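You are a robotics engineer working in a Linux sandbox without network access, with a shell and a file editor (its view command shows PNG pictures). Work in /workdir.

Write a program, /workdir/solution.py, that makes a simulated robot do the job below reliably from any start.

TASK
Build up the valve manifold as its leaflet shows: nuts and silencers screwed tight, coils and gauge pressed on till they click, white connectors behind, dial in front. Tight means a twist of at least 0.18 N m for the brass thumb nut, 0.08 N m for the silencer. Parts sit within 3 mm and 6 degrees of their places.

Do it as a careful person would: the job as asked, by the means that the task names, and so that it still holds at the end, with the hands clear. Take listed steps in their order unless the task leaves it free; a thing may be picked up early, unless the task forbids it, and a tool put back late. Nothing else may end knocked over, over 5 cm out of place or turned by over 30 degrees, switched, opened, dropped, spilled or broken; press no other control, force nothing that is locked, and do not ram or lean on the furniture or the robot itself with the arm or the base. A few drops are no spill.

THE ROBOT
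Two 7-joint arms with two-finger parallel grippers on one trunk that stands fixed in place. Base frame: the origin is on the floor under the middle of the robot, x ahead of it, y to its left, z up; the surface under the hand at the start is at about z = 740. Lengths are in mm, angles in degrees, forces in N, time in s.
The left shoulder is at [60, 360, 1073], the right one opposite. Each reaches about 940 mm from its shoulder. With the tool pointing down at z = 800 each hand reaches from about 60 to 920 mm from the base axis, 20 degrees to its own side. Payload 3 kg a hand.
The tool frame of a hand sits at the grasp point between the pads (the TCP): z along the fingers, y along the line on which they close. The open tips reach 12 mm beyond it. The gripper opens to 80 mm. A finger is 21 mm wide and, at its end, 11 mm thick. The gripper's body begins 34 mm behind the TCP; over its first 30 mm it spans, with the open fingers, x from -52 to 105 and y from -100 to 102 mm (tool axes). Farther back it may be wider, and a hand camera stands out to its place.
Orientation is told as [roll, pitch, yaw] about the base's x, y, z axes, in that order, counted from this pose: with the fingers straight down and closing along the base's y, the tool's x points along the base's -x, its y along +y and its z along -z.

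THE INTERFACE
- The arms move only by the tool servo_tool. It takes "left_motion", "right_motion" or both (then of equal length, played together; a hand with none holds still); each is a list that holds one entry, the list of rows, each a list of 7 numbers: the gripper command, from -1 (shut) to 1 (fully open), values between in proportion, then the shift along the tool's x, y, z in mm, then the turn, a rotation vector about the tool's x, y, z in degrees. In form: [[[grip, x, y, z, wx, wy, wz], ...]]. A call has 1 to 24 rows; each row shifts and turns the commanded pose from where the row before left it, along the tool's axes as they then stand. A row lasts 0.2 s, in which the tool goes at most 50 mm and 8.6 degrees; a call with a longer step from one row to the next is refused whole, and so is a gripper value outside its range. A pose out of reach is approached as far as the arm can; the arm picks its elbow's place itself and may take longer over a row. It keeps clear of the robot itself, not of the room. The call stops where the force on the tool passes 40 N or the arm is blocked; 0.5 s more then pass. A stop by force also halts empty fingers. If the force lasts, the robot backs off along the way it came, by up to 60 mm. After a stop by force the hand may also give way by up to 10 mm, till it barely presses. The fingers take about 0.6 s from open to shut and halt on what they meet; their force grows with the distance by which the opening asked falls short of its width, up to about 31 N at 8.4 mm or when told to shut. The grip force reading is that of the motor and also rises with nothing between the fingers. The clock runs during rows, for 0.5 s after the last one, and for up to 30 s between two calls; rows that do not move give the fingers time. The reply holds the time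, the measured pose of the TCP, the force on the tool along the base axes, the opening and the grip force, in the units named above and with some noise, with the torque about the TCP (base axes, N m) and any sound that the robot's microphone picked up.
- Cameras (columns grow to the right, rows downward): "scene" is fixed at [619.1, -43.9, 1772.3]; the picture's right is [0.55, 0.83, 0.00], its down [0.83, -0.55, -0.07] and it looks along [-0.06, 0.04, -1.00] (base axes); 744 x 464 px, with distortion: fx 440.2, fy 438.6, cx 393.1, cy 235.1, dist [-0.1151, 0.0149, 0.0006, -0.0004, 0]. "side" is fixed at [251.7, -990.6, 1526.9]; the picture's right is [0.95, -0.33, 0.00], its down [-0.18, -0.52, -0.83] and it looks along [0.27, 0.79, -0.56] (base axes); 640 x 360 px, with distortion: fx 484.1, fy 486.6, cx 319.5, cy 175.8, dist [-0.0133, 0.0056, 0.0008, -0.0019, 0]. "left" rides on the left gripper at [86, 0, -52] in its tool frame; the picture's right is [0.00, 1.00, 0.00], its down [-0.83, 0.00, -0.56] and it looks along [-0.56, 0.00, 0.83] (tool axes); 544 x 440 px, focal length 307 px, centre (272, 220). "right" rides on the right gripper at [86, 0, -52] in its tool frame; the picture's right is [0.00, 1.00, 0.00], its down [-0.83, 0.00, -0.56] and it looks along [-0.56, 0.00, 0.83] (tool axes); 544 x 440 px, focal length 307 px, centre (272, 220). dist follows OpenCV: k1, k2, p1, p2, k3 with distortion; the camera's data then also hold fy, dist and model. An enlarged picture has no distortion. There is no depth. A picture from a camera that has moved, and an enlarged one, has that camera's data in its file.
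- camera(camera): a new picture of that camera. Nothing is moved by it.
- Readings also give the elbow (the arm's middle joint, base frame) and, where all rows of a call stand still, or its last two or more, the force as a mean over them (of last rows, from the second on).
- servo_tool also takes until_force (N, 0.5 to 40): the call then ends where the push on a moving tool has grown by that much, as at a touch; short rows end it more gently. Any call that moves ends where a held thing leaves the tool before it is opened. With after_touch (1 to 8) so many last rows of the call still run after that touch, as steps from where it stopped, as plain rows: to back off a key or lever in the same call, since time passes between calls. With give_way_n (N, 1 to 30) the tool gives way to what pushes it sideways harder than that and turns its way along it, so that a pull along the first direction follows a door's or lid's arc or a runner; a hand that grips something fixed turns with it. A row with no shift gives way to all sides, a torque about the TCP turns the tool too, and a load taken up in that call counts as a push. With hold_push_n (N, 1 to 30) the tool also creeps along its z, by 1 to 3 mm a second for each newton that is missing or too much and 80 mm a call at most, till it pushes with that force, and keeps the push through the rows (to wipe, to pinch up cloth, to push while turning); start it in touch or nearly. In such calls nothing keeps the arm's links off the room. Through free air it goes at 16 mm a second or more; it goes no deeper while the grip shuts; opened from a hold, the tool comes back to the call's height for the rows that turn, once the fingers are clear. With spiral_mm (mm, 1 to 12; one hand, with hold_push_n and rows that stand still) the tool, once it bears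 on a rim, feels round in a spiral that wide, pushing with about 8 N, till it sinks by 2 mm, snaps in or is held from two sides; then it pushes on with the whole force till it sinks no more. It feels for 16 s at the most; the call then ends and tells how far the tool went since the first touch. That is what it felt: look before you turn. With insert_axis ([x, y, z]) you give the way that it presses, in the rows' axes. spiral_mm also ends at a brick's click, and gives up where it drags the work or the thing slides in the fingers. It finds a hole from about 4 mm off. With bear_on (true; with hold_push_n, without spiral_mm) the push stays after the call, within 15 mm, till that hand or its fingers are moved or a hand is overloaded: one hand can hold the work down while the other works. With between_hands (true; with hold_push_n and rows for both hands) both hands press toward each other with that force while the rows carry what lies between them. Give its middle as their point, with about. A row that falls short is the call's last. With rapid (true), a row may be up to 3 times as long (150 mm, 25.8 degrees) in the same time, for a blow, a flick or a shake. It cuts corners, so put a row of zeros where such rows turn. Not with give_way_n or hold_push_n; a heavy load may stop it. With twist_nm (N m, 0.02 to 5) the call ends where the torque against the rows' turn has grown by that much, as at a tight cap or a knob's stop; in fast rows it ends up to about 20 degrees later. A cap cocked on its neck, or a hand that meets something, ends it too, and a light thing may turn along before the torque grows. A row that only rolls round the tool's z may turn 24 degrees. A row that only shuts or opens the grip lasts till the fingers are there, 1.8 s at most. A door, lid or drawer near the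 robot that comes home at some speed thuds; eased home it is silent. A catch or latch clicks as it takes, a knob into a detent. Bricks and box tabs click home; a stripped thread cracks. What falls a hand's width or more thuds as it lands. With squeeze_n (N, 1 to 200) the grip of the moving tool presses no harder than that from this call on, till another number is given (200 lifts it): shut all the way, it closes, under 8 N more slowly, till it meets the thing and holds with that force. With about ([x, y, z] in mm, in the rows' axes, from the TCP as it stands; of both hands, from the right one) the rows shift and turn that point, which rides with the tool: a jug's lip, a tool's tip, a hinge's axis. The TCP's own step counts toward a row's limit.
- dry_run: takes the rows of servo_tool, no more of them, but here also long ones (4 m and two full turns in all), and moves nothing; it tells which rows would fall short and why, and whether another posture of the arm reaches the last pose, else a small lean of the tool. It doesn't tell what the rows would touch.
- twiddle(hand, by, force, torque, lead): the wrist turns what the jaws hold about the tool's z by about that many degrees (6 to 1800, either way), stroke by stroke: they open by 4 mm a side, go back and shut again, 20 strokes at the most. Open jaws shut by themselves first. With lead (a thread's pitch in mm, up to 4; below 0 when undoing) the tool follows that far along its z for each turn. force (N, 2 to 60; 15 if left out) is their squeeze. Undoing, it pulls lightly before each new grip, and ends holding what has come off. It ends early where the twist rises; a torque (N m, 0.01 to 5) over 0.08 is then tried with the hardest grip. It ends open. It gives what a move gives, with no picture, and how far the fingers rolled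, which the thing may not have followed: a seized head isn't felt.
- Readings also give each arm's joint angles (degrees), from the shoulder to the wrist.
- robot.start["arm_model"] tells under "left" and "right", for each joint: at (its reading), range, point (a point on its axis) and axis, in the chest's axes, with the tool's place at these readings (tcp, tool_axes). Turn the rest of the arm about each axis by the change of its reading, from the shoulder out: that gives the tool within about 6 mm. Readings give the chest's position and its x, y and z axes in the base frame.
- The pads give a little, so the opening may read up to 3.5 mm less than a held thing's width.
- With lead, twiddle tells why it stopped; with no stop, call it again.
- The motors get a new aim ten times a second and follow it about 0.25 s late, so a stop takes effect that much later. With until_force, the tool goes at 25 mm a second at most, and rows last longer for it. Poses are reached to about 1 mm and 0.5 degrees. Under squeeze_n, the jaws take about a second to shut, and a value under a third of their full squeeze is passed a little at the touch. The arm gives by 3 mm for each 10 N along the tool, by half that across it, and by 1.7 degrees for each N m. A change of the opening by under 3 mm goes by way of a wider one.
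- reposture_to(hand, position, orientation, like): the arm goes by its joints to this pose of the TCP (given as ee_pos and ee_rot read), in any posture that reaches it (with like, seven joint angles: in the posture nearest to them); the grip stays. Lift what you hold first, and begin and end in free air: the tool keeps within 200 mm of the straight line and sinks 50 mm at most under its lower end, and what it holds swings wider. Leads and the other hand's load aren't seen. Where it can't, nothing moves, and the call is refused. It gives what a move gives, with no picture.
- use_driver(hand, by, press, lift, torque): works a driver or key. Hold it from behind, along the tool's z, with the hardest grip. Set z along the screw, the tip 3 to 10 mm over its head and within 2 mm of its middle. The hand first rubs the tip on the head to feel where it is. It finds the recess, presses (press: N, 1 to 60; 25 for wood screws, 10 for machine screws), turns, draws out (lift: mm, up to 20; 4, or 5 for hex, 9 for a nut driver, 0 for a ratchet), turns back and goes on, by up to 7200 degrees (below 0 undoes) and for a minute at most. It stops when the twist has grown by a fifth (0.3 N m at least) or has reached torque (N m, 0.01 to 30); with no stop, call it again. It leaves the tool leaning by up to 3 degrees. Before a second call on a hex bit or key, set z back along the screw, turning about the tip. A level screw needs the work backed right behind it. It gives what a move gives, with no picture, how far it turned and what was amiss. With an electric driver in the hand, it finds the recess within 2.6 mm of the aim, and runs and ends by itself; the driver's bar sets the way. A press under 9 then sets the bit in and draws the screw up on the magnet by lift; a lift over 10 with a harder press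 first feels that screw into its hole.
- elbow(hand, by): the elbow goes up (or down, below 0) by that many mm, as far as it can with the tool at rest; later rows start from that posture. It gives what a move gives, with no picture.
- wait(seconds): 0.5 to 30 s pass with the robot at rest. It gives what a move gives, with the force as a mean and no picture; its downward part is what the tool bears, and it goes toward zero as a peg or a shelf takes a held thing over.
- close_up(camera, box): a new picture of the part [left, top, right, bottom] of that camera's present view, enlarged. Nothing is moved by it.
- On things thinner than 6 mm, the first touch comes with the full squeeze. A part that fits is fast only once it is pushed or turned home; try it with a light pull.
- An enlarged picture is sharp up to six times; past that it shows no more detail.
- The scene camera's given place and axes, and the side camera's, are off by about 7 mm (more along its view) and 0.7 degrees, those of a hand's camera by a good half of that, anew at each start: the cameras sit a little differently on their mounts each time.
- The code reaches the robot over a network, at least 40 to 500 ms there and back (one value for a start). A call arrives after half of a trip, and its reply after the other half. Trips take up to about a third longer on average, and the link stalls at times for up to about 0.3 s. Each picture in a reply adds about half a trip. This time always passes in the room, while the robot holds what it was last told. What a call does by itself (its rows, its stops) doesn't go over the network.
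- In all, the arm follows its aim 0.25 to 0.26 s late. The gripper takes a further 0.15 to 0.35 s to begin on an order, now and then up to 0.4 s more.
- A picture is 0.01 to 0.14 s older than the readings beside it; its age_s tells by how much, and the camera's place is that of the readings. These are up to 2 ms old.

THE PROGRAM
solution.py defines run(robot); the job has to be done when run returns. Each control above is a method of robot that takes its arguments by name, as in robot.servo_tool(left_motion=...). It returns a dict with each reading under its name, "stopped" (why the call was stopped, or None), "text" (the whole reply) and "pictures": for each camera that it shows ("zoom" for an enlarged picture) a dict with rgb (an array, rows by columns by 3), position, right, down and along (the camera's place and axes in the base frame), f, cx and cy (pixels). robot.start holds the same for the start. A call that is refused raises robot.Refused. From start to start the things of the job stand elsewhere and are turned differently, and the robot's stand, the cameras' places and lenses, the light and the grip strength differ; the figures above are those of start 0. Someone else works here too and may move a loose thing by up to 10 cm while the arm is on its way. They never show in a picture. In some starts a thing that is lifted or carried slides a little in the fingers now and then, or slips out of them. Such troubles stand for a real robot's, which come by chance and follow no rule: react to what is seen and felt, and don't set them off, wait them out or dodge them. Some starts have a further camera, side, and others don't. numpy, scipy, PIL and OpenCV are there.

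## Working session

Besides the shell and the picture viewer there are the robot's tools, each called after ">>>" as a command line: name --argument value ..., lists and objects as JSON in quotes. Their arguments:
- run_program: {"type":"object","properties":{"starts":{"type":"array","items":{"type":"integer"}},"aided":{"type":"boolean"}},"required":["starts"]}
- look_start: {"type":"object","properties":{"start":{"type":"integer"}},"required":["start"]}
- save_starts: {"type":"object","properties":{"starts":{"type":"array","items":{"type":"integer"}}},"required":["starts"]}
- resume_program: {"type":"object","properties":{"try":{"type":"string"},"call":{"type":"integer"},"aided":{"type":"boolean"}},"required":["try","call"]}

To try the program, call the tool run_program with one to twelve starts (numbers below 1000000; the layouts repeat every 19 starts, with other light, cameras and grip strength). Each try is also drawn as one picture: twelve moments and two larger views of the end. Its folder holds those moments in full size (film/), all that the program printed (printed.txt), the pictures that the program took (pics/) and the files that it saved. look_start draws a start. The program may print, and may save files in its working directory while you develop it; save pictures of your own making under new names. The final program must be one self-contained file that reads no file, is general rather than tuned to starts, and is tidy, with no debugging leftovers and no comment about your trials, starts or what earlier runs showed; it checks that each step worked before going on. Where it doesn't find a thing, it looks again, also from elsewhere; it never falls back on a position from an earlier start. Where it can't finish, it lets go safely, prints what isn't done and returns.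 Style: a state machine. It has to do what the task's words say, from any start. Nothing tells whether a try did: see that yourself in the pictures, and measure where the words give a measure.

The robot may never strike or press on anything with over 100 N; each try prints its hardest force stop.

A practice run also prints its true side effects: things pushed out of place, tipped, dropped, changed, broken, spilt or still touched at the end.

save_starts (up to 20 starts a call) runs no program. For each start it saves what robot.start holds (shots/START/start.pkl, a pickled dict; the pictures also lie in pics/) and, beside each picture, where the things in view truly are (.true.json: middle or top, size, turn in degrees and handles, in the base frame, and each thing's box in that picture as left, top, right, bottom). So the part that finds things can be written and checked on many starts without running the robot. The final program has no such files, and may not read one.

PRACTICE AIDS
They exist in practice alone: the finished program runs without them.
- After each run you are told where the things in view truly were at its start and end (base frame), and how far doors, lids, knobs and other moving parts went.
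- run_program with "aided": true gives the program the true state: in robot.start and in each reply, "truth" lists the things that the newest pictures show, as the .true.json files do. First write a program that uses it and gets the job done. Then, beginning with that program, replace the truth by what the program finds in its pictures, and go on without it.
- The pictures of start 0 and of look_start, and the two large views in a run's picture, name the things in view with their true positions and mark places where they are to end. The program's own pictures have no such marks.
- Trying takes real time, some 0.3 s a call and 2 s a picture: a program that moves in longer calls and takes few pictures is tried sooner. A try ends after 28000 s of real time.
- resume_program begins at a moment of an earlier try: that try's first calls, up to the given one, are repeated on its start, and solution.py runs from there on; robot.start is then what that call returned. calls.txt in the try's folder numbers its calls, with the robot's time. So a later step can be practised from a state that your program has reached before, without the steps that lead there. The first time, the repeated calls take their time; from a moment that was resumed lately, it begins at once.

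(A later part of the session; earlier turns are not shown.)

```bash
cd /workdir; cat dev/hook.py dev/env.py dev/build.sh dev/x1.py dev/t_plan.py dev/t_g.py
```

```text
# ---- development hook
import pickle, time, traceback
np.set_printoptions(precision=2, suppress=True, linewidth=200)
LOG=[]; VIEWS=[]; SNAPS=[]; CLOCK=[0.0]; JOB=[None]; TRUTH=[None]
def note(*a):
    LOG.append(f'{CLOCK[0]:6.1f} '+' '.join(str(x) for x in a))
    with open('log.txt','a') as f: f.write(LOG[-1]+'\n')
def pp(p): return f'{p[:3,3]} r{rotation_vector(p).round(1)}'
def rel(p): return pp(inverse(JOB[0].scene.manifold)@p)
_read=Hand.read
def read(s,r):
    _read(s,r); CLOCK[0]=r['t']; s.force=np.array(r[s.side+'_ft_force']); s.squeeze=r[s.side+'_gripper_force']; s.joints=r[s.side+'_joint angles']
    x=[l for l in r['text'].split('\n') if l.strip() and not l.startswith(('left_','right_','chest','t:','left joints','right joints'))]
    if x and r['t']>0: note('      text',x)
    if r.get('stopped'): note('      stop',s.side,r['stopped'][:70],s.force)
Hand.read=read
_look=Hand.look
def look(s,*a):
    v=_look(s,*a); v.n=len(VIEWS)
    VIEWS.append(dict(side=s.side,tool=v.tool,opening=v.opening,focal=v.focal,size=v.size,centre=v.centre,jpg=cv2.imencode('.jpg',v.rgb[:,:,::-1],[1,96,cv2.IMWRITE_JPEG_SAMPLING_FACTOR,cv2.IMWRITE_JPEG_SAMPLING_FACTOR_444])[1],t=CLOCK[0],truth=TRUTH[0],drift=v.tool[:3,3]-s.pose[:3,3]))
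    return v
Hand.look=look
def wrap(cls,name,after):
    f=getattr(cls,name)
    def g(s,*a,**k):
        r=f(s,*a,**k); after(s,r,*a,**k); return r
    setattr(cls,name,g)
def after_feel(s,r,goal,force,step):
    if r or force in(3,CLICK_FORCE) or force>25 or step==1.5: note('    feel',force,r,'miss',s.pose[:3,3]-goal[:3,3],'F',s.force,'w',s.opening)
wrap(Hand,'feel',after_feel)
wrap(Hand,'set_grip',lambda s,r,o,**k: note('    grip',round(o,1),k,'->',s.opening,s.squeeze,s.force) if o==0 else 0)
wrap(Hand,'spiral',lambda s,r,o: note('    spiral',rel(s.pose@JOB[0].held),s.force))
wrap(Hand,'mean_torque',lambda s,r: note('    torque',round(r,3)))
wrap(Hand,'roll',lambda s,r,a,**k: note('    roll',round(a,1),r,'yaw',round(s.lean_and_roll(s.pose)[1],1),'T',s.torque,s.force) if a>0 else 0)
def snap(tag,views,**k):
    sc=JOB[0].scene; SNAPS.append(dict(tag=tag,t=CLOCK[0],views=[v.n for v in views],parts=[(p.kind,p.pose.copy()) for p in sc.parts],rack=sc.rack,leaflet=sc.leaflet,fast=[q.is_fast for q in sc.seats],**k))
_review=review
def review(scene,views,subject=None):
    before={p:p.pose for p in scene.parts}; snap('review',views,subject=None if subject is None else scene.parts.index(subject)); t=time.process_time()
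    _review(scene,views,subject)
    for p,q in before.items():
        if p is subject or p not in scene.parts or distance(p.pose,q)>1.5 or twist(p.pose,q)>5:
            note('   ','SUBJ' if p is subject else 'also',p.kind,'GONE' if p not in scene.parts else '',rel(p.pose),'d',apply(p.pose,p.shape.centre)-apply(q,p.shape.centre),round(twist(p.pose,q),1),'a',round(Fit(p.shape,p.pose,views,scene.things(p)).agreement,2),'v',[v.n for v in views])
    snap('reviewed',views,subject=None if subject is None else (subject.kind,subject.pose))
_stock=take_stock
def take_stock(scene,views):
    before=list(scene.parts); t=time.process_time(); _stock(scene,views); snap('stock',views)
    for p in scene.parts:
        if p not in before: note('    found',p.kind,p.centre.round(1),'tilt',round(angle_between(p.pose[:3,2],UP)),'yaw',round(heading(p.pose[:3,0])))
    note('    stock',len(scene.parts),'rack',scene.rack is not None,'leaflet',rel(scene.leaflet),'cpu',round(time.process_time()-t),'v',[v.n for v in views])
_held=fit_held
def fit_held(shape,pose,view,contact):
    r=_held(shape,pose,view,contact); snap('held',[view],kind=JOB[0].part.kind,before=pose,after=r.pose,contact=contact)
    note('    held d',apply(r.pose,shape.centre)-apply(pose,shape.centre),'r',rotation_vector(r.pose@inverse(pose)).round(1),'a',round(r.agreement,2),'v',view.n); return r
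_adjust=adjust
def adjust(s,f):
    r=_adjust(s,f); note('    adjust',len(s),pp(r[0]),round(r[1],3)); return r
_match=match_manifold
def match_manifold(v,f,reach,y):
    r=_match(v,f,reach,y)
    if reach[0]>50: note('    match',round(float(r[0]),2))
    return r
class Spy:
    def __init__(s,r): s.r=r; s.start=r.start; s.Refused=r.Refused
    def __getattr__(s,a):
        def f(**k):
            r=getattr(s.r,a)(**k)
            if 'truth' in r: TRUTH[0]=r['truth']
            if a=='dry_run' and 'short' in r['text']: note('      dry',r['text'][:300])
            return r
        return f
def save():
    j=JOB[0]; pickle.dump(dict(frame=j.scene.manifold,mounts={h.side:h.lens.mount for h in j.hands},gains={h.side:h.lens.gain for h in j.hands},shoulders={h.side:h.shoulder for h in j.hands},views=VIEWS,snaps=SNAPS),open('data.pkl','wb'))
def jrun(self):
    state=self.locate; JOB[0]=self; t0=time.time()
    while state:
        try:
            name=state.__name__; t=time.process_time()
            if name not in('stroke',): note(name)
            state=state()
            if name in('choose','approach') and self.plan:
                p=self.plan; note('  ',self.scene.seats.index(self.seat),p.part.kind,p.hand.side,'cost',round(p.cost,1),'w',p.grasp.width,p.grasp.opening,'G',pp(p.grasp.pose),'lean',round(lean_of(p.pick)),round(lean_of(p.target@p.grasp.pose)),'' if p.seat is self.seat else 'ASIDE '+rel(p.seat.pose),'out',p.way_out if p.way_out.any() else '','cpu',round(time.process_time()-t,1))
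            if name=='insert': note('    at',pp(inverse(self.plan.target)@self.hand.pose@self.held),self.hand.sounds)
            if name=='start_screwing': note('    span',self.hand.side,np.round(self.stroke_ends))
            if name=='choose': save(); STOP(self)
        except (Trouble,self.robot.Refused) as trouble:
            note('TROUBLE',name,trouble); print(f'{CLOCK[0]:.0f} {name}: {trouble}')
            state=None if state==self.finish else self.recover
    note('END real',round(time.time()-t0))
Job.run=jrun
def STOP(job): pass
def run(robot):
    try: Job(Spy(robot)).run()
    except Exception: note('CRASH',traceback.format_exc()); print(traceback.format_exc()[-600:])
    finally: save()
import pickle,time,glob,json,os,sys
for f in sorted(glob.glob('/workdir/src/*.py')): exec(compile(open(f).read(),f,'exec'))
np.set_printoptions(precision=2,suppress=True,linewidth=200)
def pp(p): return f'{p[:3,3]} r{rotation_vector(p).round(1)}'
def unpack(d,lens):
    v=View.__new__(View); v.__dict__.update(d); v.lens=lens; v.maps={}
    if 'jpg' in d: v.rgb=cv2.imdecode(d['jpg'],1)[:,:,::-1].copy()
    v.size=vec(*v.rgb.shape[1::-1]); return v
def loadrun(path):
    d=pickle.load(open(path,'rb')); L={}
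    for s,m in d['mounts'].items(): L[s]=Lens(); L[s].mount=m
    for k in ('survey','close','cal'): d[k]=[unpack(x,L[s]) for s,x in d.get(k,[])]
    d['lens']=L; return d
class FakeHand(Hand):
    def __init__(s,side,shoulder=None,lens=None):
        s.side=side; s.outward=1 if side=='left' else -1; s.shoulder=vec(60,360*s.outward,1073) if shoulder is None else shoulder
        s.balls=BODY_BALLS*(1,s.outward,1); s.load=NO_LOAD; s.lens=lens or Lens(); s.aim=s.park=placed(tool_down(),(450,400*s.outward,1000))
class Run:
    def __init__(s,name):
        s.d=d=pickle.load(open(f'/workdir/runs/{name}/data.pkl','rb')); s.L={}
        for k,m in d['mounts'].items(): s.L[k]=Lens(); s.L[k].mount=m; s.L[k].gain=d['gains'][k]
        s.F=d['frame']; s.snaps=d['snaps']; s.hands=[FakeHand(k,d['shoulders'][k],s.L[k]) for k in('right','left')]; s.cache={}
    def view(s,n):
        if n not in s.cache: x=s.d['views'][n]; s.cache[n]=unpack(x,s.L[x['side']])
        return s.cache[n]
    def snap(s,n,tag=None): return [x for x in s.snaps if n in x['views'] and tag in(None,x['tag'])][-1]
    def scene(s,x):
        sc=Scene(s.F); sc.rack=x['rack']; sc.leaflet=x['leaflet']; sc.parts=[Part(k,p) for k,p in x['parts']]
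        for q,f in zip(sc.seats,x['fast']): q.is_fast=f
        return sc
def draw(im,view,shape,pose,others=(),col=None,sc=1):
    e=Edges(shape,pose,view,others,1.2)
    if not e.count: return
    uv=(view.project(apply(pose,shape.points[e.index]))+.5)*sc-.5
    for (u,v),s in zip(uv,e.support()):
        cv2.circle(im,(int(u*16),int(v*16)),14,col or ((0,255,0) if s>.3 else (255,0,255)),-1,cv2.LINE_AA,4)
def crop(im,view,P,span,size=320,sc=1):
    u,v=view.project(P)*sc; r=span/2*view.scale(P)*sc; k=size/2/r
    return cv2.warpAffine(im,np.array([[k,0,size/2-u*k],[0,k,size/2-v*k]]),(size,size),flags=cv2.INTER_CUBIC)
def shot(view,items,P,span,size=320,label='',others=()):
    sc=max(1,size/(span*view.scale(P))); im=cv2.resize(view.rgb,None,fx=sc,fy=sc,interpolation=cv2.INTER_CUBIC)
    for s,p in items: draw(im,view,s,p,others,sc=sc)
    im=np.ascontiguousarray(crop(im,view,P,span,size,sc)[::-1,::-1]); cv2.putText(im,label,(3,13),0,.45,(255,255,0),1); return im
def sheet(ims,cols,f='/tmp/a.png'):
    ims=list(ims); ims+=[ims[0]*0]*(-len(ims)%cols)
    cv2.imwrite(f,np.vstack([np.hstack(ims[i:i+cols]) for i in range(0,len(ims),cols)])[:,:,::-1])
KIND={'valve gasket':'gasket','blanking block':'block','clamp bar':'bar','solenoid coil':'coil','brass thumb nut':'nut'}
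def truepose(t):
    k=KIND.get(t['name'],t['name']); s=SHAPES[k]
    return k,shift(*t['centre'])@turn(z=t.get('yaw',-90)+90)@shift(*-s.centre)
#!/bin/sh
cd /workdir; cat src/*.py dev/hook.py "$@" > solution.py; python -m py_compile solution.py && python -m pyflakes solution.py 2>/dev/null | head
_run=run
def run(robot):
    if abs(robot.start['left_ee_pos'][0]-584.1)>.3: return _run(robot)
    j=Job(Spy(robot)); JOB[0]=j; j.locate(); j.calibrate(); F=j.scene.manifold; h=j.hands[0]
    note('reach test'); j.go(h,placed(tool_down(),(600,-300,1000)))
    h.play([h.row(0,0,0,0,0,0)]+h.rows(h.path([placed(tool_down(0,0),(600,-300,1400))],40))); note(pp(h.pose),pp(h.aim))
    a=h.pose.copy(); h.play([h.row(0,0,20,0,0,0)]*2+[h.row()]*3); note('after 40 down',pp(h.pose),pp(h.aim))
    h.aim=h.pose.copy(); h.move(placed(tool_down(),(600,-200,1000)))
    # finger profile against the manifold's back edge
    for opening in (0,30):
        out=[]
        for depth in (2,5,8,11,14,17,20,23,26,29):
            P=F@placed(tool_down(90),(32+opening/2+30,-120,TIP-depth))
            if depth==2: j.go(h,h.raised(P),opening)
            h.move(P,step=10)
            t=h.feel(shift(-24)@P,2.5,1.0); q=apply(inverse(F),h.pose[:3,3]); out.append((round(TIP-q[2],1),round(q[0]-32-h.opening/2,1),t))
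            h.move(P,step=10)
        note('PROFILE',opening,out); j.back_off()
    S=apply(F,(STUD_X,-STUD_Y,45))
    for yaw,pts in ((90,[(0,y) for y in (30,40,55,70,80,88,94,99,103)]),(270-360*0,[(0,y) for y in (-40,-55,-70,-88,-99)]),(90,[(x,y) for x in (-14,-22,-28) for y in (55,80,94)])):
        out=[]
        for x,y in pts:
            O=tool_down(90 if yaw==90 else -80); P=placed(O,S-apply(O,(x,y,0)))
            try: j.go(h,h.raised(P),20); h.move(shift(z=-10)@P,step=10)
            except Trouble as e: out.append('X'); continue
            t=h.feel(shift(z=-56)@P,2,3); out.append(f'({x},{y}):{S[2]-h.pose[2,3]:.1f}{"" if t else "-"}')
        note('BODY',yaw,out)
    j.back_off()
exec(open('/workdir/dev/env.py').read())
H=[FakeHand('right'),FakeHand('left')]
for st in map(int,sys.argv[1:]):
    fn=f'/tmp/scene{st}.pkl'
    d=loadrun(f'/workdir/runs/008_start{st}/data.pkl'); F=d['frame']; V=d['survey']; sc=Scene(F)
    if not os.path.exists(fn):
        for L in d['lens'].values(): L.gain=colour_gain([v for v in V if v.lens is L][0],F)
        t0=time.time(); sc.leaflet=find_leaflet(F,V); take_stock(sc,V); print('stock',len(sc.parts),time.time()-t0)
        pickle.dump((sc.leaflet,sc.rack,[(p.kind,p.pose) for p in sc.parts]),open(fn,'wb'))
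    sc.leaflet,sc.rack,P=pickle.load(open(fn,'rb')); sc.parts=[Part(*p) for p in P]
    for i in range(25):
        o=sc.open_seats()
        if not o: break
        seat=o[0]; t0=time.time()
        if sc.occupant(seat):
            if seat.torque: w,h=TURNING_HOLDS[seat.kind]; x=free_yaws(sc,H,sc.occupant(seat),apply(seat.pose,(0,0,h)),w,w+6); print('   span',x[0].side,round(x[1]-x[2]))
            seat.is_fast=True; continue
        p=next_plan(sc,H,seat)
        if not p: print('NO PLAN',seat.kind); break
        t1=time.time(); h=p.hand; B=h.raised(p.pick@shift(z=-BACK)); A=viewpoint(sc,h,apply(p.part.pose,p.part.shape.skin[::7]),sc.things(p.part),[B],200)
        h.aim=h.park; n=len(route(sc,h,A)); h.aim=A; n2=len(route(sc,h,B)); h.load=apply(inverse(p.grasp.pose),p.part.shape.corners); h.aim=h.raised(p.pick); n3=len(route(sc,h,h.raised(p.target@p.grasp.pose))); h.load=NO_LOAD
        print(st,p.part.kind,h.side,'cost',round(p.cost,1),'w',p.grasp.width,p.grasp.opening,'G',pp(p.grasp.pose),'lean',round(lean_of(p.pick)),round(lean_of(p.target@p.grasp.pose)),'' if p.seat is seat else 'ASIDE '+pp(inverse(F)@p.seat.pose),p.way_out if p.way_out.any() else '',n,n2,n3,'cpu',round(t1-t0,1),round(time.time()-t1,1))
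        p.part.pose=p.target
exec(open('/workdir/dev/env.py').read())
ims=[]
for st,k in ((1,'bar'),(1,'red valve')):
    d=loadrun(f'/workdir/runs/008_start{st}/data.pkl'); F=d['frame']; V=d['survey']; sc=Scene(F)
    sc.leaflet,sc.rack,P=pickle.load(open(f'/tmp/scene{st}.pkl','rb')); sc.parts=[Part(*p) for p in P]
    g=sc.loose(k)[0]; print(pp(inverse(F)@g.pose),pp(inverse(F)@sc.rack),[p.kind for p in lying_over(sc,g.shape,g.pose,g)])
    vs=[v for v in nearest_views(V+d['close'],g.centre,3)]
    ims.extend(shot(v,sc.things(),g.centre,260 if k=='bar' else 150,430) for v in vs)
sheet(ims,3)
```

```bash
cd /workdir; grep -v '^ *$' runs/021_start3/log.txt | cut -c1-260 | head -230
```

```text
   0.0 locate
   5.2     match 8.2
   5.2 calibrate
  28.0     adjust 6 [610.48   2.59 771.94] r[ 0.  0. -0.] 0.057
  57.9     adjust 12 [610.33   2.3  771.99] r[0. 0. 0.] 0.193
  57.9 survey
  90.7     found blue valve [ 781.3 -268.1  761. ] tilt 0 yaw 29
  90.7     found red valve [ 787.  -156.3  760.6] tilt 2 yaw 0
  90.7     found block [708.1 -32.2 751.6] tilt 3 yaw 110
  90.7     found gasket [712.5  49.5 741. ] tilt 0 yaw 52
  90.7     found gasket [ 543.5 -124.   741. ] tilt 0 yaw 97
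  90.7     found gasket [668.1  80.3 743.5] tilt 4 yaw -61
  90.7     found gasket [722.7 205.5 748.2] tilt 20 yaw 108
  90.7     found nut [ 610.3 -263.9  747.5] tilt 0 yaw -145
  90.7     found nut [555.1  82.3 747.5] tilt 0 yaw 110
  90.7     found coil [ 691.  -263.3  752. ] tilt 0 yaw -14
  90.7     found coil [ 714.5 -168.5  752. ] tilt 0 yaw -31
  90.7     found coil [ 671.7 -122.2  752. ] tilt 0 yaw 178
  90.7     found gauge [781.3  15.3 780.1] tilt 1 yaw -1
  90.7     found silencer [781.  -44.  773.1] tilt 3 yaw -90
  90.7     found silencer [779.4 -97.1 774.2] tilt 0 yaw -96
  90.7     found bar [710.5 209.4 744. ] tilt 0 yaw 179
  90.7     stock 16 rack True leaflet [228.   0. -32.] r[ 0. 18.  0.] cpu 55 v [13, 14, 15, 16, 17, 18, 19, 20]
  90.7 choose
  90.7    0 gasket right cost 1.5 w 56 66 G [-0.  9. 12.] r[-127.3 -127.3   -0. ] lean 0 0  out  cpu 5.0
  90.7 approach
 129.8     SUBJ gasket  [ -66.75 -125.7   -32.07] r[-0.   0.  97.3] d [ 0.18  0.52 -0.03] 0.1 a 0.7 v [21, 22]
 129.8    0 gasket right cost 1.5 w 56 66 G [-0.  9. 12.] r[-127.3 -127.3   -0. ] lean 0 0  out  cpu 1.1
 129.8 grasp
 140.7       text ["stopped in row 7 (right hand): the force on the tool changed by as much as was asked; the commanded pose now lies on the row's line, as far along as the tool got"]
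 140.7       stop right stopped in row 7 (right hand): the force on the tool changed by as muc [-0.4  0.5  1.3]
 140.7     feel 3 True miss [-0.03 -0.31  1.18] F [-0.4  0.5  1.3] w 66.1
 142.8     grip 0 {'squeeze_n': 200} -> 55.0 38.3 [ 0.5  0.5 -0.3]
 142.8 carry
 154.2 line_up
 157.2     held d [-0.12  0.01  1.9 ] r [ 0.1 -0.7  0.4] a 0.63 v 23
 157.2 insert
 166.0       text ["stopped in row 10 (right hand): the force on the tool changed by as much as was asked; the commanded pose now lies on the row's line, as far along as the tool got"]
 166.0       stop right stopped in row 10 (right hand): the force on the tool changed by as mu [-0.7 -0.7  1.6]
 166.0     feel 4 True miss [-0.16  0.99  3.32] F [-0.7 -0.7  1.6] w 55.0
 166.0     at [ 0.1  -0.98  1.82] r[ 0.   0.1 -0.2] 
 166.0 release
 167.8 check
 179.7     SUBJ gasket  [ 0.51 54.69  0.12] r[ -0.    0.  179.4] d [0.51 0.69 0.12] 0.6 a 0.68 v [24, 25]
 179.7 choose
 179.7    1 gasket left cost 1.9 w 56 66 G [ 0.    1.42 11.77] r[123.4 123.4  -8.1] lean 13 7  out  cpu 2.6
 179.7 approach
 196.9     SUBJ gasket  [111.01 203.05 -24.2 ] r[ 19.9  13.7 107.6] d [-1.16 -0.12  0.53] 1.1 a 0.62 v [26, 27]
 196.9    1 gasket left cost 2.5 w 56 66 G [-0.   -1.42 11.77] r[-123.4  123.4    8.1] lean 14 8  out  cpu 1.4
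 196.9 grasp
 209.9       text ["stopped in row 7 (left hand): the force on the tool changed by as much as was asked; the commanded pose now lies on the row's line, as far along as the tool got"]
 209.9       stop left stopped in row 7 (left hand): the force on the tool changed by as much [-0.1  0.3 -0.3]
 209.9     feel 3 True miss [ 0.36 -0.83  0.51] F [-0.1  0.3 -0.3] w 66.1
 211.6     grip 0 {'squeeze_n': 200} -> 55.1 37.9 [ 0.4 -0.1  0.2]
 211.6 carry
 224.0 line_up
 227.2     held d [ 0.2   0.01 -0.1 ] r [-0.7  0.4  0.2] a 0.6 v 28
 227.2 insert
 234.6       text ["stopped in row 9 (left hand): the force on the tool changed by as much as was asked; the commanded pose now lies on the row's line, as far along as the tool got"]
 234.6       stop left stopped in row 9 (left hand): the force on the tool changed by as much [-0.9 -0.7  0.1]
 234.6     feel 4 True miss [-0.14  0.34  3.21] F [-0.9 -0.7  0.1] w 55.1
 234.6     at [ 0.17 -0.34  1.71] r[-0.  -0.1 -0.1] 
 234.6 release
 236.1 check
 248.1     SUBJ gasket  [-0.03 17.73  0.14] r[   0.    -0.  -179.7] d [-0.03 -0.27  0.14] 0.3 a 0.71 v [29, 30]
 248.1 choose
 248.1    2 gasket left cost 2.2 w 56 66 G [-0.  5. 12.] r[-127.3 -127.3   -0. ] lean 0 0  out  cpu 3.8
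 248.1 approach
 261.9     SUBJ gasket  [101.26  46.31 -31.92] r[-0.   0.  51.9] d [-0.98 -0.79  0.05] 0.2 a 0.73 v [31, 32]
 261.9    2 gasket left cost 1.9 w 56 66 G [-0.  5. 12.] r[-127.3 -127.3   -0. ] lean 0 0  out  cpu 1.8
 261.9 grasp
 273.9     feel 3 False miss [ 0.27 -0.06  0.83] F [0.  0.5 0.7] w 65.8
 275.8     grip 0 {'squeeze_n': 200} -> 55.0 38.6 [-0.4  0.3  0. ]
 275.8 carry
 286.2 line_up
 289.3     held d [0.22 0.02 1.17] r [-0.3  0.5  0.3] a 0.53 v 33
 289.3 insert
 297.9       text ["stopped in row 8 (left hand): the force on the tool changed by as much as was asked; the commanded pose now lies on the row's line, as far along as the tool got"]
 297.9       stop left stopped in row 8 (left hand): the force on the tool changed by as much [-1.  -1.6  0. ]
 297.9     feel 4 True miss [-0.45 -0.24  3.52] F [-1.  -1.6  0. ] w 55.0
 297.9     at [-0.47 -0.26  2.03] r[-0.1  0.1 -0. ] 
 297.9 release
 299.5 check
 311.6     SUBJ gasket  [ -0.03 -17.64   0.07] r[   0.    -0.  -179.9] d [-0.03  0.36  0.07] 179.9 a 0.74 v [34, 35]
 311.6 choose
 311.6    3 gasket right cost 3.8 w 56 60 G [-0.  9. 12.] r[-127.3  127.3    0. ] lean 4 0  out  cpu 4.0
 311.6 approach
 331.2     SUBJ gasket  [ 56.06  78.45 -28.23] r[  9.3   5.9 118.5] d [-1.61  0.51  1.28] 179.8 a 0.62 v [36, 37]
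 331.2 choose
 331.2    3 gasket left cost 6.3 w 56 65.0593880603569 G [ 0.53  3.47 12.22] r[-109.   136.7    8.5] lean 4 7 ASIDE [ 26.   209.   -31.99] r[ 0. -0.  0.] out  cpu 35.8
 331.2 approach
 374.9     SUBJ gasket  [ 56.16  77.91 -28.32] r[  8.    4.7 118.6] d [ 0.07 -0.55 -0.09] 1.5 a 0.68 v [38, 39]
 374.9    3 gasket left cost 6.3 w 56 65.0593880603569 G [ 0.53  3.47 12.22] r[-109.   136.7    8.5] lean 3 7 ASIDE [ 26.   209.   -31.99] r[ 0. -0.  0.] out  cpu 4.4
 374.9 grasp
 391.6     feel 3 False miss [0.37 0.51 0.36] F [-1.3  0.3  0.3] w 64.9
 393.7     grip 0 {'squeeze_n': 200} -> 57.4 38.2 [-0.4  0.  -1. ]
 393.7 carry
 404.4 let_go
 413.4       text ["stopped in row 14 (left hand): the force on the tool changed by as much as was asked; the commanded pose now lies on the row's line, as far along as the tool got"]
 413.4       stop left stopped in row 14 (left hand): the force on the tool changed by as muc [0.8 0.2 1. ]
 413.4     feel 3 True miss [ 0.76 -0.9   2.48] F [0.8 0.2 1. ] w 57.4
 420.4 search
 432.0     also nut  [-55.8   80.43 -30.66] r[  0.8   0.1 -69.4] d [-0.64  0.36  1.34] 179.3 a 0.64 v [40, 41, 42]
 432.0     also bar  [ 99.3  206.81 -31.15] r[ 0.  -3.3 -0.7] d [-1.24 -0.25  0.83] 180.0 a 0.5 v [40, 41, 42]
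 432.0     found gasket [636.3 210.8 741.9] tilt 1 yaw -1
 432.0     stock 16 rack True leaflet [228.   0. -32.] r[ 0. 18.  0.] cpu 13 v [40, 41, 42]
 432.0 choose
 432.0    3 gasket left cost 1.7 w 56 66 G [-0.  9. 12.] r[-127.3 -127.3   -0. ] lean 1 0  out  cpu 1.4
 432.0 approach
 456.2     SUBJ gasket  [ 26.24 208.45 -31.11] r[ -0.7   0.1 179. ] d [ 0.09  0.02 -0.01] 180.0 a 0.68 v [43, 44]
 456.2    3 gasket left cost 1.7 w 20 30 G [13.42  0.   11.77] r[  -0.  -172.5   -0. ] lean 7 7  out  cpu 1.9
 456.2 grasp
 474.7       text ["stopped in row 7 (left hand): the force on the tool changed by as much as was asked; the commanded pose now lies on the row's line, as far along as the tool got"]
 474.7       stop left stopped in row 7 (left hand): the force on the tool changed by as much [-0.3  0.1  0.9]
 474.7     feel 3 True miss [-0.97  0.65  1.14] F [-0.3  0.1  0.9] w 29.6
 476.4     grip 0 {'squeeze_n': 200} -> 18.7 38.1 [ 0.6 -0.8 -0.1]
 476.4 carry
 487.6 line_up
 491.0     held d [-0.12  0.22  0.25] r [-0.1 -1.   0.1] a 0.62 v 45
 491.0 insert
 498.3       text ["stopped in row 9 (left hand): the force on the tool changed by as much as was asked; the commanded pose now lies on the row's line, as far along as the tool got"]
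 498.3       stop left stopped in row 9 (left hand): the force on the tool changed by as much [0.9 1.4 0.2]
 498.3     feel 4 True miss [-0.12  0.04  3.26] F [0.9 1.4 0.2] w 18.9
 498.3     at [-0.11 -0.    1.75] r[-0.1 -0.1  0.1] 
 498.3 release
 500.0 check
 512.3     SUBJ gasket  [ -0.27 -54.39   0.05] r[   0.     0.  -179.8] d [-0.27 -0.39  0.05] 179.8 a 0.68 v [46, 47]
 512.3 choose
 512.3    4 blue valve right cost 1.6 w 20 30 G [-0.  0. 24.] r[  0. 180.   0.] lean 0 0  out  cpu 3.1
 512.3 approach
 531.9     SUBJ blue valve  [ 172.14 -270.22  -32.54] r[-0.6 -0.2 28.6] d [ 1.09  0.38 -0.55] 0.6 a 0.51 v [48, 49]
 531.9    4 blue valve right cost 1.6 w 20 30 G [-0.  0. 24.] r[  0. 180.   0.] lean 1 0  out  cpu 1.7
 531.9 grasp
 544.0     feel 3 False miss [-0.5   0.49  0.05] F [ 0.3 -0.5 -0.4] w 30.6
 545.5     grip 0 {'squeeze_n': 200} -> 19.5 37.6 [0.4 0.4 0.7]
 545.5 carry
 558.5 line_up
 561.6     held d [-0.03  0.2   0.36] r [ 0.   0.2 -0. ] a 0.46 v 50
 561.6 insert
 568.0     feel 4 False miss [0.87 0.4  1.52] F [-0.1 -0.3  2.2] w 19.5
 568.0     at [0.83 0.33 0.02] r[-0.2  0.1  0. ] 
 568.0 release
 569.7 check
 581.4     SUBJ blue valve  [ 0.74 55.09  2.02] r[ 0.  -0.   0.1] d [0.73 1.08 0.02] 0.1 a 0.55 v [51, 52]
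 581.4 choose
 581.4 survey
 614.1     also red valve  [ 174.84 -158.72  -32.03] r[-0.  -0.  -0.3] d [-1.92  0.01  0.34] 2.3 a 0.3 v [53, 54, 55, 56, 57, 58, 59, 60]
 614.1     also nut  [-55.69  79.56 -32.  ] r[ -0.    0.  114.3] d [ 0.16 -0.78 -1.33] 176.3 a 0.34 v [53, 54, 55, 56, 57, 58, 59, 60]
 614.1     found yellow valve [ 785.4 -208.2  761. ] tilt 0 yaw -13
 614.1     stock 17 rack True leaflet [228.   0. -32.] r[ 0. 18.  0.] cpu 35 v [53, 54, 55, 56, 57, 58, 59, 60]
 614.1 choose
 614.1    5 yellow valve right cost 1.5 w 20 30 G [-4.   0.  27.5] r[  0. 180.   0.] lean 0 0  out  cpu 3.1
 614.1 approach
 655.3     SUBJ yellow valve  [ 174.97 -209.77  -32.  ] r[ -0.   -0.  -12.7] d [-0.12  0.88  0.02] 0.1 a 0.43 v [61, 62]
 655.3    5 yellow valve right cost 1.5 w 20 30 G [-4.   0.  27.5] r[  0. 180.   0.] lean 0 0  out  cpu 2.5
 655.3 grasp
 670.1     feel 3 False miss [-0.02  0.48 -1.09] F [ 0.5 -0.8 -0.1] w 30.0
 671.7     grip 0 {'squeeze_n': 200} -> 19.2 38.5 [ 1.  -0.5  0.4]
 671.7 carry
 684.3 line_up
 687.4     held d [ 0.02  0.16 -0.09] r [-0.1  0.  -0. ] a 0.42 v 63
 687.4 insert
 693.6       text ["stopped in row 8 (right hand): the force on the tool changed by as much as was asked; the commanded pose now lies on the row's line, as far along as the tool got"]
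 693.6       stop right stopped in row 8 (right hand): the force on the tool changed by as muc [-0.3  0.   0.8]
 693.6     feel 4 True miss [0.22 0.26 1.9 ] F [-0.3  0.   0.8] w 19.2
 693.6     at [0.25 0.3  0.41] r[ 0.  -0.1  0.2] 
 693.6 release
 695.3 check
 707.2     SUBJ yellow valve  [ 0.75 18.54  2.04] r[ 0.  -0.   0.2] d [0.74 0.54 0.04] 0.2 a 0.45 v [64, 65]
 707.2 choose
 707.2    6 block right cost 1.7 w 56 66 G [-0. -0. 19.] r[-127.3 -127.3   -0. ] lean 0 0  out  cpu 10.6
 707.2 approach
 729.8     SUBJ block  [ 96.89 -34.18 -31.98] r[ -0.   -0.  110.1] d [-0.5   0.67  0.08] 0.5 a 0.58 v [66, 67]
 729.8    6 block right cost 1.9 w 56 66 G [-0. -0. 19.] r[-127.3 -127.3   -0. ] lean 0 0  out  cpu 8.6
 729.8 grasp
 748.7     feel 3 False miss [ 0.47 -0.08 -0.02] F [ 0.2  0.6 -0.6] w 66.0
 750.9     grip 0 {'squeeze_n': 200} -> 55.6 38.3 [ 0.4 -0.2 -0.6]
 750.9 carry
 761.8 line_up
 764.9     held d [-0.06  0.1   0.02] r [ 0.3  0.  -0. ] a 0.6 v 68
 764.9 insert
 773.1       text ["stopped in row 8 (right hand): the force on the tool changed by as much as was asked; the commanded pose now lies on the row's line, as far along as the tool got"]
 773.1       stop right stopped in row 8 (right hand): the force on the tool changed by as muc [0.4 0.1 0.1]
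 773.1     feel 4 True miss [0.01 0.6  2.05] F [0.4 0.1 0.1] w 55.6
 773.1     at [-0.03 -0.54  0.55] r[0.2 0.1 0. ] 
 773.1 release
 774.4 check
 786.3     SUBJ block  [  0.58 -17.12   2.81] r[  0.4  -1.1 180. ] d [0.64 0.73 0.81] 0.8 a 0.65 v [69, 70]
 786.3 choose
 786.3    7 red valve right cost 9.7 w 20 30 G [-28.05   0.    31.14] r[173.9   0.   46.6] lean 30 30  out  cpu 7.8
 786.3 approach
 806.5     SUBJ red valve  [ 175.51 -157.64  -32.05] r[ 0.   0.  -0.1] d [ 0.38  0.27 -0.05] 0.1 a 0.42 v [71, 72]
 806.5     also silencer  [170.06 -97.75 -11.94] r[ -0.2  -3.2 171.3] d [ 0.11  0.67 -1.19] 92.5 a 0.38 v [71, 72]
 806.5    7 red valve right cost 9.7 w 20 30 G [-28.05   0.    31.14] r[173.9   0.   46.6] lean 30 30  out  cpu 6.2
 806.5 grasp
 826.9     feel 3 False miss [-0.19  0.01 -0.5 ] F [ 0.3 -0.7  0.2] w 29.6
 828.5     grip 0 {'squeeze_n': 200} -> 18.8 37.9 [0.3 0.1 0. ]
 828.5 carry
 839.1 line_up
 842.2     held d [-0.1  -0.22  1.91] r [ 0.  -0.2 -0.1] a 0.33 v 73
 842.2 insert
 850.4       text ["stopped in row 7 (right hand): the force on the tool changed by as much as was asked; the commanded pose now lies on the row's line, as far along as the tool got"]
 850.4       stop right stopped in row 7 (right hand): the force on the tool changed by as muc [-0.1  0.  -0.1]
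 850.4     feel 4 True miss [ 0.55 -0.05  3.77] F [-0.1  0.  -0.1] w 18.7
 850.4     at [ 0.64 -0.04  2.36] r[-0.1 -0.2  0.1] 
 850.4 release
 852.3 check
 863.7     SUBJ red valve  [  0.92 -53.61   2.84] r[ 0.9  0.1 -0.2] d [0.96 0.07 0.83] 0.9 a 0.38 v [74, 75]
 863.7 choose
 863.7    8 bar left cost 1.1 w 18 28 G [-0.    6.65 14.27] r[-123.4  123.4    8.1] lean 8 8  out  cpu 0.8
 863.7 approach
 883.4     SUBJ bar  [ 99.46 206.8  -31.8 ] r[ -4.6   0.2 179.3] d [-1.15  0.22  0.2 ] 180.0 a 0.51 v [76, 77]
 883.4    8 bar left cost 1.1 w 18 28 G [-0.    6.65 14.27] r[-123.4  123.4    8.1] lean 8 8  out  cpu 1.0
 883.4 grasp
 898.0       text ["stopped in row 6 (left hand): the force on the tool changed by as much as was asked; the commanded pose now lies on the row's line, as far along as the tool got"]
 898.0       stop left stopped in row 6 (left hand): the force on the tool changed by as much [0.3 0.4 0. ]
 898.0     feel 3 True miss [0.89 0.46 0.84] F [0.3 0.4 0. ] w 27.5
 899.8     grip 0 {'squeeze_n': 200} -> 17.1 38.1 [-0.9  0.5  0.1]
 899.8 carry
 911.7 line_up
 913.4     held d [ 0.31 -0.   -0.28] r [-0.3  0.  -0. ] a 0.51 v 78
 913.4 insert
 923.0       text ["stopped in row 16 (left hand): the force on the tool changed by as much as was asked; the commanded pose now lies on the row's line, as far along as the tool got"]
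 923.0       stop left stopped in row 16 (left hand): the force on the tool changed by as muc [-0.9  0.9  0. ]
 923.0     feel 4 True miss [-0.12 -0.37  2.79] F [-0.9  0.9  0. ] w 17.1
 923.0     at [0.09 0.38 1.29] r[ 0.  -0.  -0.4] 
 923.0 release
 924.5 check
 935.8     also nut  [   0.75 -264.98  -30.01] r[  -0.5   -0.2 -145.5] d [0.88 1.27 1.99] 1.9 a 0.59 v [79, 80]
 935.8     SUBJ bar  [-16.31  -0.79  26.05] r[-0.   0.  -0.4] d [-0.3  -0.79  0.05] 179.6 a 0.49 v [79, 80]
```

```bash
cd /workdir; cat runs/021_start0/log.txt | cut -c1-500 | head -40; ls runs/008_start1; ls /tmp/*.pkl
```

```text
   5.4     match 8.42
  26.8     adjust 6 [610.28   2.69 772.38] r[ 0.  0. -0.] 0.084
  54.6     adjust 12 [610.35   2.4  772.37] r[0. 0. 0.] 0.184
  54.6 reach test
  66.8 [ 598.5 -299.6 1399.4] r[  0.  179.9  -0.2] [ 600. -300. 1400.] r[  0. 180.  -0.]
  68.3 after 40 down [ 598.4 -300.1 1359.8] r[  0.  179.9  -0.2] [ 600. -300. 1360.] r[  0. 180.  -0.]
  81.6       text ["stopped in row 3 (right hand): the force on the tool changed by as much as was asked; the commanded pose now lies on the row's line, as far along as the tool got"]
  81.6       stop right stopped in row 3 (right hand): the force on the tool changed by as muc [-0.3 -2.7  1.7]
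  81.6     feel 2.5 True miss [23.44  0.19  0.43] F [-0.3 -2.7  1.7] w 0.2
  86.2       text ["stopped in row 3 (right hand): the force on the tool changed by as much as was asked; the commanded pose now lies on the row's line, as far along as the tool got"]
  86.2       stop right stopped in row 3 (right hand): the force on the tool changed by as muc [ 0.8 -0.7  0.8]
  86.2     feel 2.5 True miss [24.44 -0.51  0.23] F [ 0.8 -0.7  0.8] w 0.2
  90.9       text ["stopped in row 2 (right hand): the force on the tool changed by as much as was asked; the commanded pose now lies on the row's line, as far along as the tool got"]
  90.9       stop right stopped in row 2 (right hand): the force on the tool changed by as muc [ 0.5 -0.7  0.2]
  90.9     feel 8 True miss [ 0.54 -0.41  1.03] F [ 0.5 -0.7  0.2] w 0.2
calls.txt
data.pkl
film.png
printed.txt
solution.py
/tmp/scene1.pkl
/tmp/scene11.pkl
/tmp/scene14.pkl
/tmp/scene5.pkl
/tmp/scene7.pkl
```

```bash
cd /workdir; grep -v '^ *$' runs/021_start3/log.txt | grep -v '  text \|  stop ' | cut -c1-220 | awk '$1>935' | head -130
```

```text
 935.8     also nut  [   0.75 -264.98  -30.01] r[  -0.5   -0.2 -145.5] d [0.88 1.27 1.99] 1.9 a 0.59 v [79, 80]
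 935.8     SUBJ bar  [-16.31  -0.79  26.05] r[-0.   0.  -0.4] d [-0.3  -0.79  0.05] 179.6 a 0.49 v [79, 80]
 935.8 choose
 935.8    9 nut right cost 0.5 w 25.4 35.4 G [-0.  0. 18.] r[180.   0.   0.] lean 0 0  out  cpu 3.0
 935.8 approach
 956.5     SUBJ nut  [   0.43 -265.81  -32.02] r[ -0.    0.  -54.7] d [-0.37 -0.86 -2.01] 90.8 a 0.55 v [81, 82]
 956.5    9 nut right cost 0.5 w 25.4 35.4 G [-0.  0. 18.] r[180.   0.   0.] lean 0 0  out  cpu 2.1
 956.5 grasp
 969.0     feel 3 False miss [ 0.08  0.21 -0.37] F [-0.3  0.2  0.1] w 35.6
 970.7     grip 0 {'squeeze_n': 200} -> 24.4 38.0 [0.4 0.3 0.6]
 970.7 carry
 983.6 line_up
 985.3     held d [-0.01  0.14  0.6 ] r [-0.1  0.5 -0. ] a 0.7 v 83
 985.3 insert
 992.6     feel 4 True miss [ 0.02  0.36 12.18] F [-0.9 -0.8 -0.6] w 24.3
 998.0     spiral [-16.57  85.78  40.88] r[   0.     0.1 -165.5] [-0.3 -0.4  0.9]
 998.0     at [0.61 0.07 6.88] r[-0.1  0.  -0.5] 
 998.0 release
 999.6 check
1011.2     SUBJ nut  [-16.44  86.67  40.45] r[ 1.   2.2 14.8] d [-0.14  0.58  0.44] 179.8 a 0.59 v [84, 85]
1011.2 choose
1011.2 start_screwing
1033.3     span left [  68. -212.]
1040.9     grip 0 {'squeeze_n': 12} -> 24.9 10.7 [ 0.  -0.1  1. ]
1044.6     roll 280.0 False yaw -212.4 T -0.02 [-4.2  1.   0. ]
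1055.8     grip 0 {'squeeze_n': 12} -> 25.2 10.8 [ 0.1 -0.4  0.6]
1059.4     roll 280.0 False yaw -212.6 T 0.0 [-1.5 -0.1 -0.3]
1068.9     grip 0 {'squeeze_n': 12} -> 25.4 9.8 [0.1 0.6 0. ]
1072.6     roll 280.0 False yaw -212.5 T 0.0 [-0.3 -1.7  1.6]
1081.4     grip 0 {'squeeze_n': 12} -> 25.2 11.0 [-2.  -2.6  0.2]
1085.1     roll 280.0 False yaw -212.8 T 0.0 [-3.9 -0.6  0.1]
1094.7     grip 0 {'squeeze_n': 12} -> 25.0 10.4 [ 0.   0.7 -0.1]
1098.4     roll 280.0 False yaw -212.6 T 0.0 [ 1.1 -3.9  0.2]
1109.8     grip 0 {'squeeze_n': 12} -> 25.2 10.5 [-0.9  0.9  0. ]
1113.7     roll 280.0 False yaw -212.1 T -0.01 [-1.6 -0.6  0.4]
1124.2     grip 0 {'squeeze_n': 12} -> 25.3 10.2 [ 0.4 -0.6 -0.6]
1128.6     roll 280.0 False yaw -211.9 T -0.03 [ 0.3 -0.3 -1. ]
1139.8     grip 0 {'squeeze_n': 12} -> 24.6 10.7 [-0.2  0.5  0.8]
1143.5     roll 280.0 False yaw -212.5 T -0.03 [-1.9 -2.3 -0.6]
1152.5     grip 0 {'squeeze_n': 12} -> 25.1 10.9 [ 2.6 -1.9 -0.2]
1156.2     roll 280.0 False yaw -212.8 T 0.02 [ 3.3 -2.3  0.7]
1165.4     grip 0 {'squeeze_n': 12} -> 25.3 9.8 [-0.5  0.7 -0.2]
1169.5     roll 280.0 False yaw -212.4 T 0.05 [ 2.3 -1.7  0.3]
1178.7     grip 0 {'squeeze_n': 12} -> 25.2 9.9 [ 1.9 -1.3  0.3]
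1183.8     roll 280.0 False yaw -212.4 T 0.01 [ 4.1 -2.  -0.2]
1193.0     grip 0 {'squeeze_n': 12} -> 24.9 10.1 [ 0.7 -0.5  0.1]
1197.5     roll 280.0 False yaw -212.5 T 0.0 [ 1.6 -2.9  0.5]
1197.5 TROUBLE stroke the nut does not come home
1197.5 recover
1197.5 let_go
1203.5 search
1214.7     also nut  [-56.02  78.98 -31.97] r[  0.    0.  -66.5] d [-0.33 -0.59  0.03] 179.2 a 0.68 v [86, 87, 88]
1214.7     also nut GONE [-15.29  85.24  39.86] r[-1.9 -6.6 14.8] d [-0.03 -1.21 -0.64] 9.2 a 0.2 v [86, 87, 88]
1214.7     found nut [594.5  87.8 811. ] tilt 0 yaw 4
1214.7     stock 17 rack True leaflet [228.   0. -32.] r[ 0. 18.  0.] cpu 3 v [86, 87, 88]
1214.7 choose
1214.7    9 nut left cost 0.0 w 25.4 35.4 G [-0.  0. 18.] r[180.   0.   0.] lean 0 0  out  cpu 0.3
1214.7 approach
1225.1     SUBJ nut  [-16.1   85.84  30.77] r[  -0.8    1.3 -176. ] d [-0.23  0.24 -0.74] 179.6 a 0.64 v [89, 90]
1225.1    9 nut left cost 0.0 w 25.4 35.4 G [-0.  0. 18.] r[180.   0.   0.] lean 1 0  out  cpu 1.2
1225.1 grasp
1237.1     feel 3 False miss [0.56 0.61 0.85] F [0.3 0.4 1.4] w 35.5
1238.7     grip 0 {'squeeze_n': 200} -> 24.2 37.9 [-1.1 -2.3  0. ]
1238.7 carry
1241.0     feel 10 True miss [ -0.04  -0.09 -12.15] F [-0.4 -1.5  0.6] w 24.1
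1241.0 TROUBLE carry the nut did not come along
1241.0 recover
1241.0 let_go
1242.0     feel 3 True miss [ 0.    0.   65.63] F [ 0.5 -1.8  0.4] w 24.1
1248.2 search
1262.6     also bar  [-19.54   0.94  30.87] r[-3.   1.3 -3. ] d [-3.14  1.94  4.82] 4.1 a 0.21 v [91, 92, 93]
1262.6     found nut [594.3  88.3 810.8] tilt 1 yaw 2
1262.6     stock 17 rack True leaflet [228.   0. -32.] r[ 0. 18.  0.] cpu 1 v [91, 92, 93]
1262.6 choose
1262.6    8 nut right cost 0.5 w 25.4 35.4 G [-0.  0. 18.] r[  0. 180.   0.] lean 1 0 ASIDE [  -6.   -271.    -31.99] r[ 0. -0.  0.] out  cpu 4.4
1262.6 approach
1284.3     SUBJ nut  [-16.23  85.81  31.22] r[ -2.4  -0.1 -86.7] d [-0.06  0.06 -0.05] 88.4 a 0.61 v [94, 95]
1284.3    8 nut right cost 0.5 w 25.4 35.4 G [-0.  0. 18.] r[  0. 180.   0.] lean 2 0 ASIDE [  -6.   -271.    -31.99] r[ 0. -0.  0.] out  cpu 1.4
1284.3 grasp
1297.8     feel 3 False miss [-0.17  1.11  0.6 ] F [-0.9 -0.6  0.8] w 34.8
1299.4     grip 0 {'squeeze_n': 200} -> 24.3 38.0 [ 1.4 -2.2  0.2]
1299.4 carry
1301.9     feel 10 True miss [  0.33   0.31 -12.2 ] F [0.  0.4 0.2] w 24.3
1301.9 TROUBLE carry the nut did not come along
1301.9 recover
1301.9 let_go
1303.0     feel 3 True miss [ 0.    0.   65.91] F [ 0.4 -0.3  0.6] w 24.3
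1309.4 search
1331.5     also nut  [-56.3   79.68 -31.96] r[  0.    0.  112.1] d [ 0.02 -0.22 -0.76] 179.9 a 0.64 v [96, 97, 98]
1331.5     also bar  [-18.76  -0.34  29.79] r[  6.5   5.6 177.5] d [ 0.98 -1.24 -1.09] 179.2 a 0.18 v [96, 97, 98]
1331.5     found nut [594.3  88.3 810.7] tilt 1 yaw -92
1331.5     stock 17 rack True leaflet [228.   0. -32.] r[ 0. 18.  0.] cpu 2 v [96, 97, 98]
1331.5 choose
1331.5    8 nut right cost 0.5 w 25.4 35.4 G [-0.  0. 18.] r[  0. 180.   0.] lean 1 0 ASIDE [  -6.   -271.    -31.99] r[ 0. -0.  0.] out  cpu 3.0
1331.5 approach
1350.5     SUBJ nut  [-16.45  85.85  31.41] r[-1.4  1.4 -6.1] d [-0.25  0.04  0.17] 85.7 a 0.62 v [99, 100]
1350.5    8 nut right cost 0.5 w 25.4 35.4 G [-0.  0. 18.] r[  0. 180.   0.] lean 2 0 ASIDE [  -6.   -271.    -31.99] r[ 0. -0.  0.] out  cpu 1.3
1350.5 grasp
1364.8     feel 3 False miss [ 0.21 -0.24  0.11] F [-0.4  0.3  0.7] w 35.2
1366.4     grip 0 {'squeeze_n': 200} -> 24.5 38.0 [-1.4 -0.2  1.4]
1366.4 carry
1369.6     feel 10 True miss [  0.01  -0.14 -12.89] F [-1.3 -1.2  0.3] w 24.5
1369.6 TROUBLE carry the nut did not come along
1369.6 recover
1369.6 let_go
1370.8     feel 3 True miss [ 0.    0.   66.13] F [-0.7  0.8  0. ] w 24.5
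1378.2 search
1400.1     also bar  [-16.8   -0.04  29.05] r[  -8.    -4.2 -179.8] d [ 2.02  0.25 -0.74] 2.6 a 0.21 v [101, 102, 103]
1400.1     found nut [594.4  88.4 810.7] tilt 1 yaw -176
1400.1     stock 17 rack True leaflet [228.   0. -32.] r[ 0. 18.  0.] cpu 6 v [101, 102, 103]
1400.1 choose
1400.1    8 nut right cost 0.6 w 25.4 35.4 G [-0.  0. 18.] r[180.   0.   0.] lean 1 0 ASIDE [  -6.   -271.    -31.99] r[ 0. -0.  0.] out  cpu 7.1
1400.1 approach
1425.6     SUBJ nut  [-16.45  86.68  31.37] r[ -0.8   2.6 -85. ] d [-0.27  0.43  0.1 ] 91.1 a 0.58 v [104, 105]
1425.6    8 nut right cost 0.6 w 25.4 35.4 G [-0.  0. 18.] r[  0. 180.   0.] lean 2 0 ASIDE [  -6.   -271.    -31.99] r[ 0. -0.  0.] out  cpu 3.7
1425.6 grasp
1443.9     feel 3 False miss [-0.39  0.46 -0.64] F [-0.2 -0.4 -0.6] w 35.0
1445.6     grip 0 {'squeeze_n': 200} -> 24.6 38.0 [-1.2 -1.6  0.3]
1445.6 carry
1448.0     feel 10 True miss [ -0.69   0.36 -13.44] F [-0.7  0.3 -0.4] w 24.6
1448.0 TROUBLE carry the nut did not come along
1448.0 recover
1448.0 let_go
1449.2     feel 3 True miss [ 0.    0.   66.03] F [-1.2 -0.3  0.1] w 24.6
1455.2 search
1473.5     also nut  [-56.14  79.41 -31.94] r[   0.     0.  -157.5] d [-0.05 -0.39  0.01] 91.4 a 0.6 v [106, 107, 108]
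1473.5     also coil  [ 100.59 -168.18  -29.87] r[ -1.5  -0.7 -29.3] d [-0.44  1.29  2.22] 2.0 a 0.53 v [106, 107, 108]
1473.5     also blue valve  [-0.1  53.57  3.55] r[-0.6 -0.3  0.6] d [-0.94 -1.29  1.53] 0.9 a 0.4 v [106, 107, 108]
1473.5     also bar  [-19.62  -0.16  31.53] r[-4.   2.4 -2.8] d [-2.99 -0.04  2.49] 177.1 a 0.23 v [106, 107, 108]
1473.5     found nut [594.4  88.1 810.9] tilt 0 yaw -91
```

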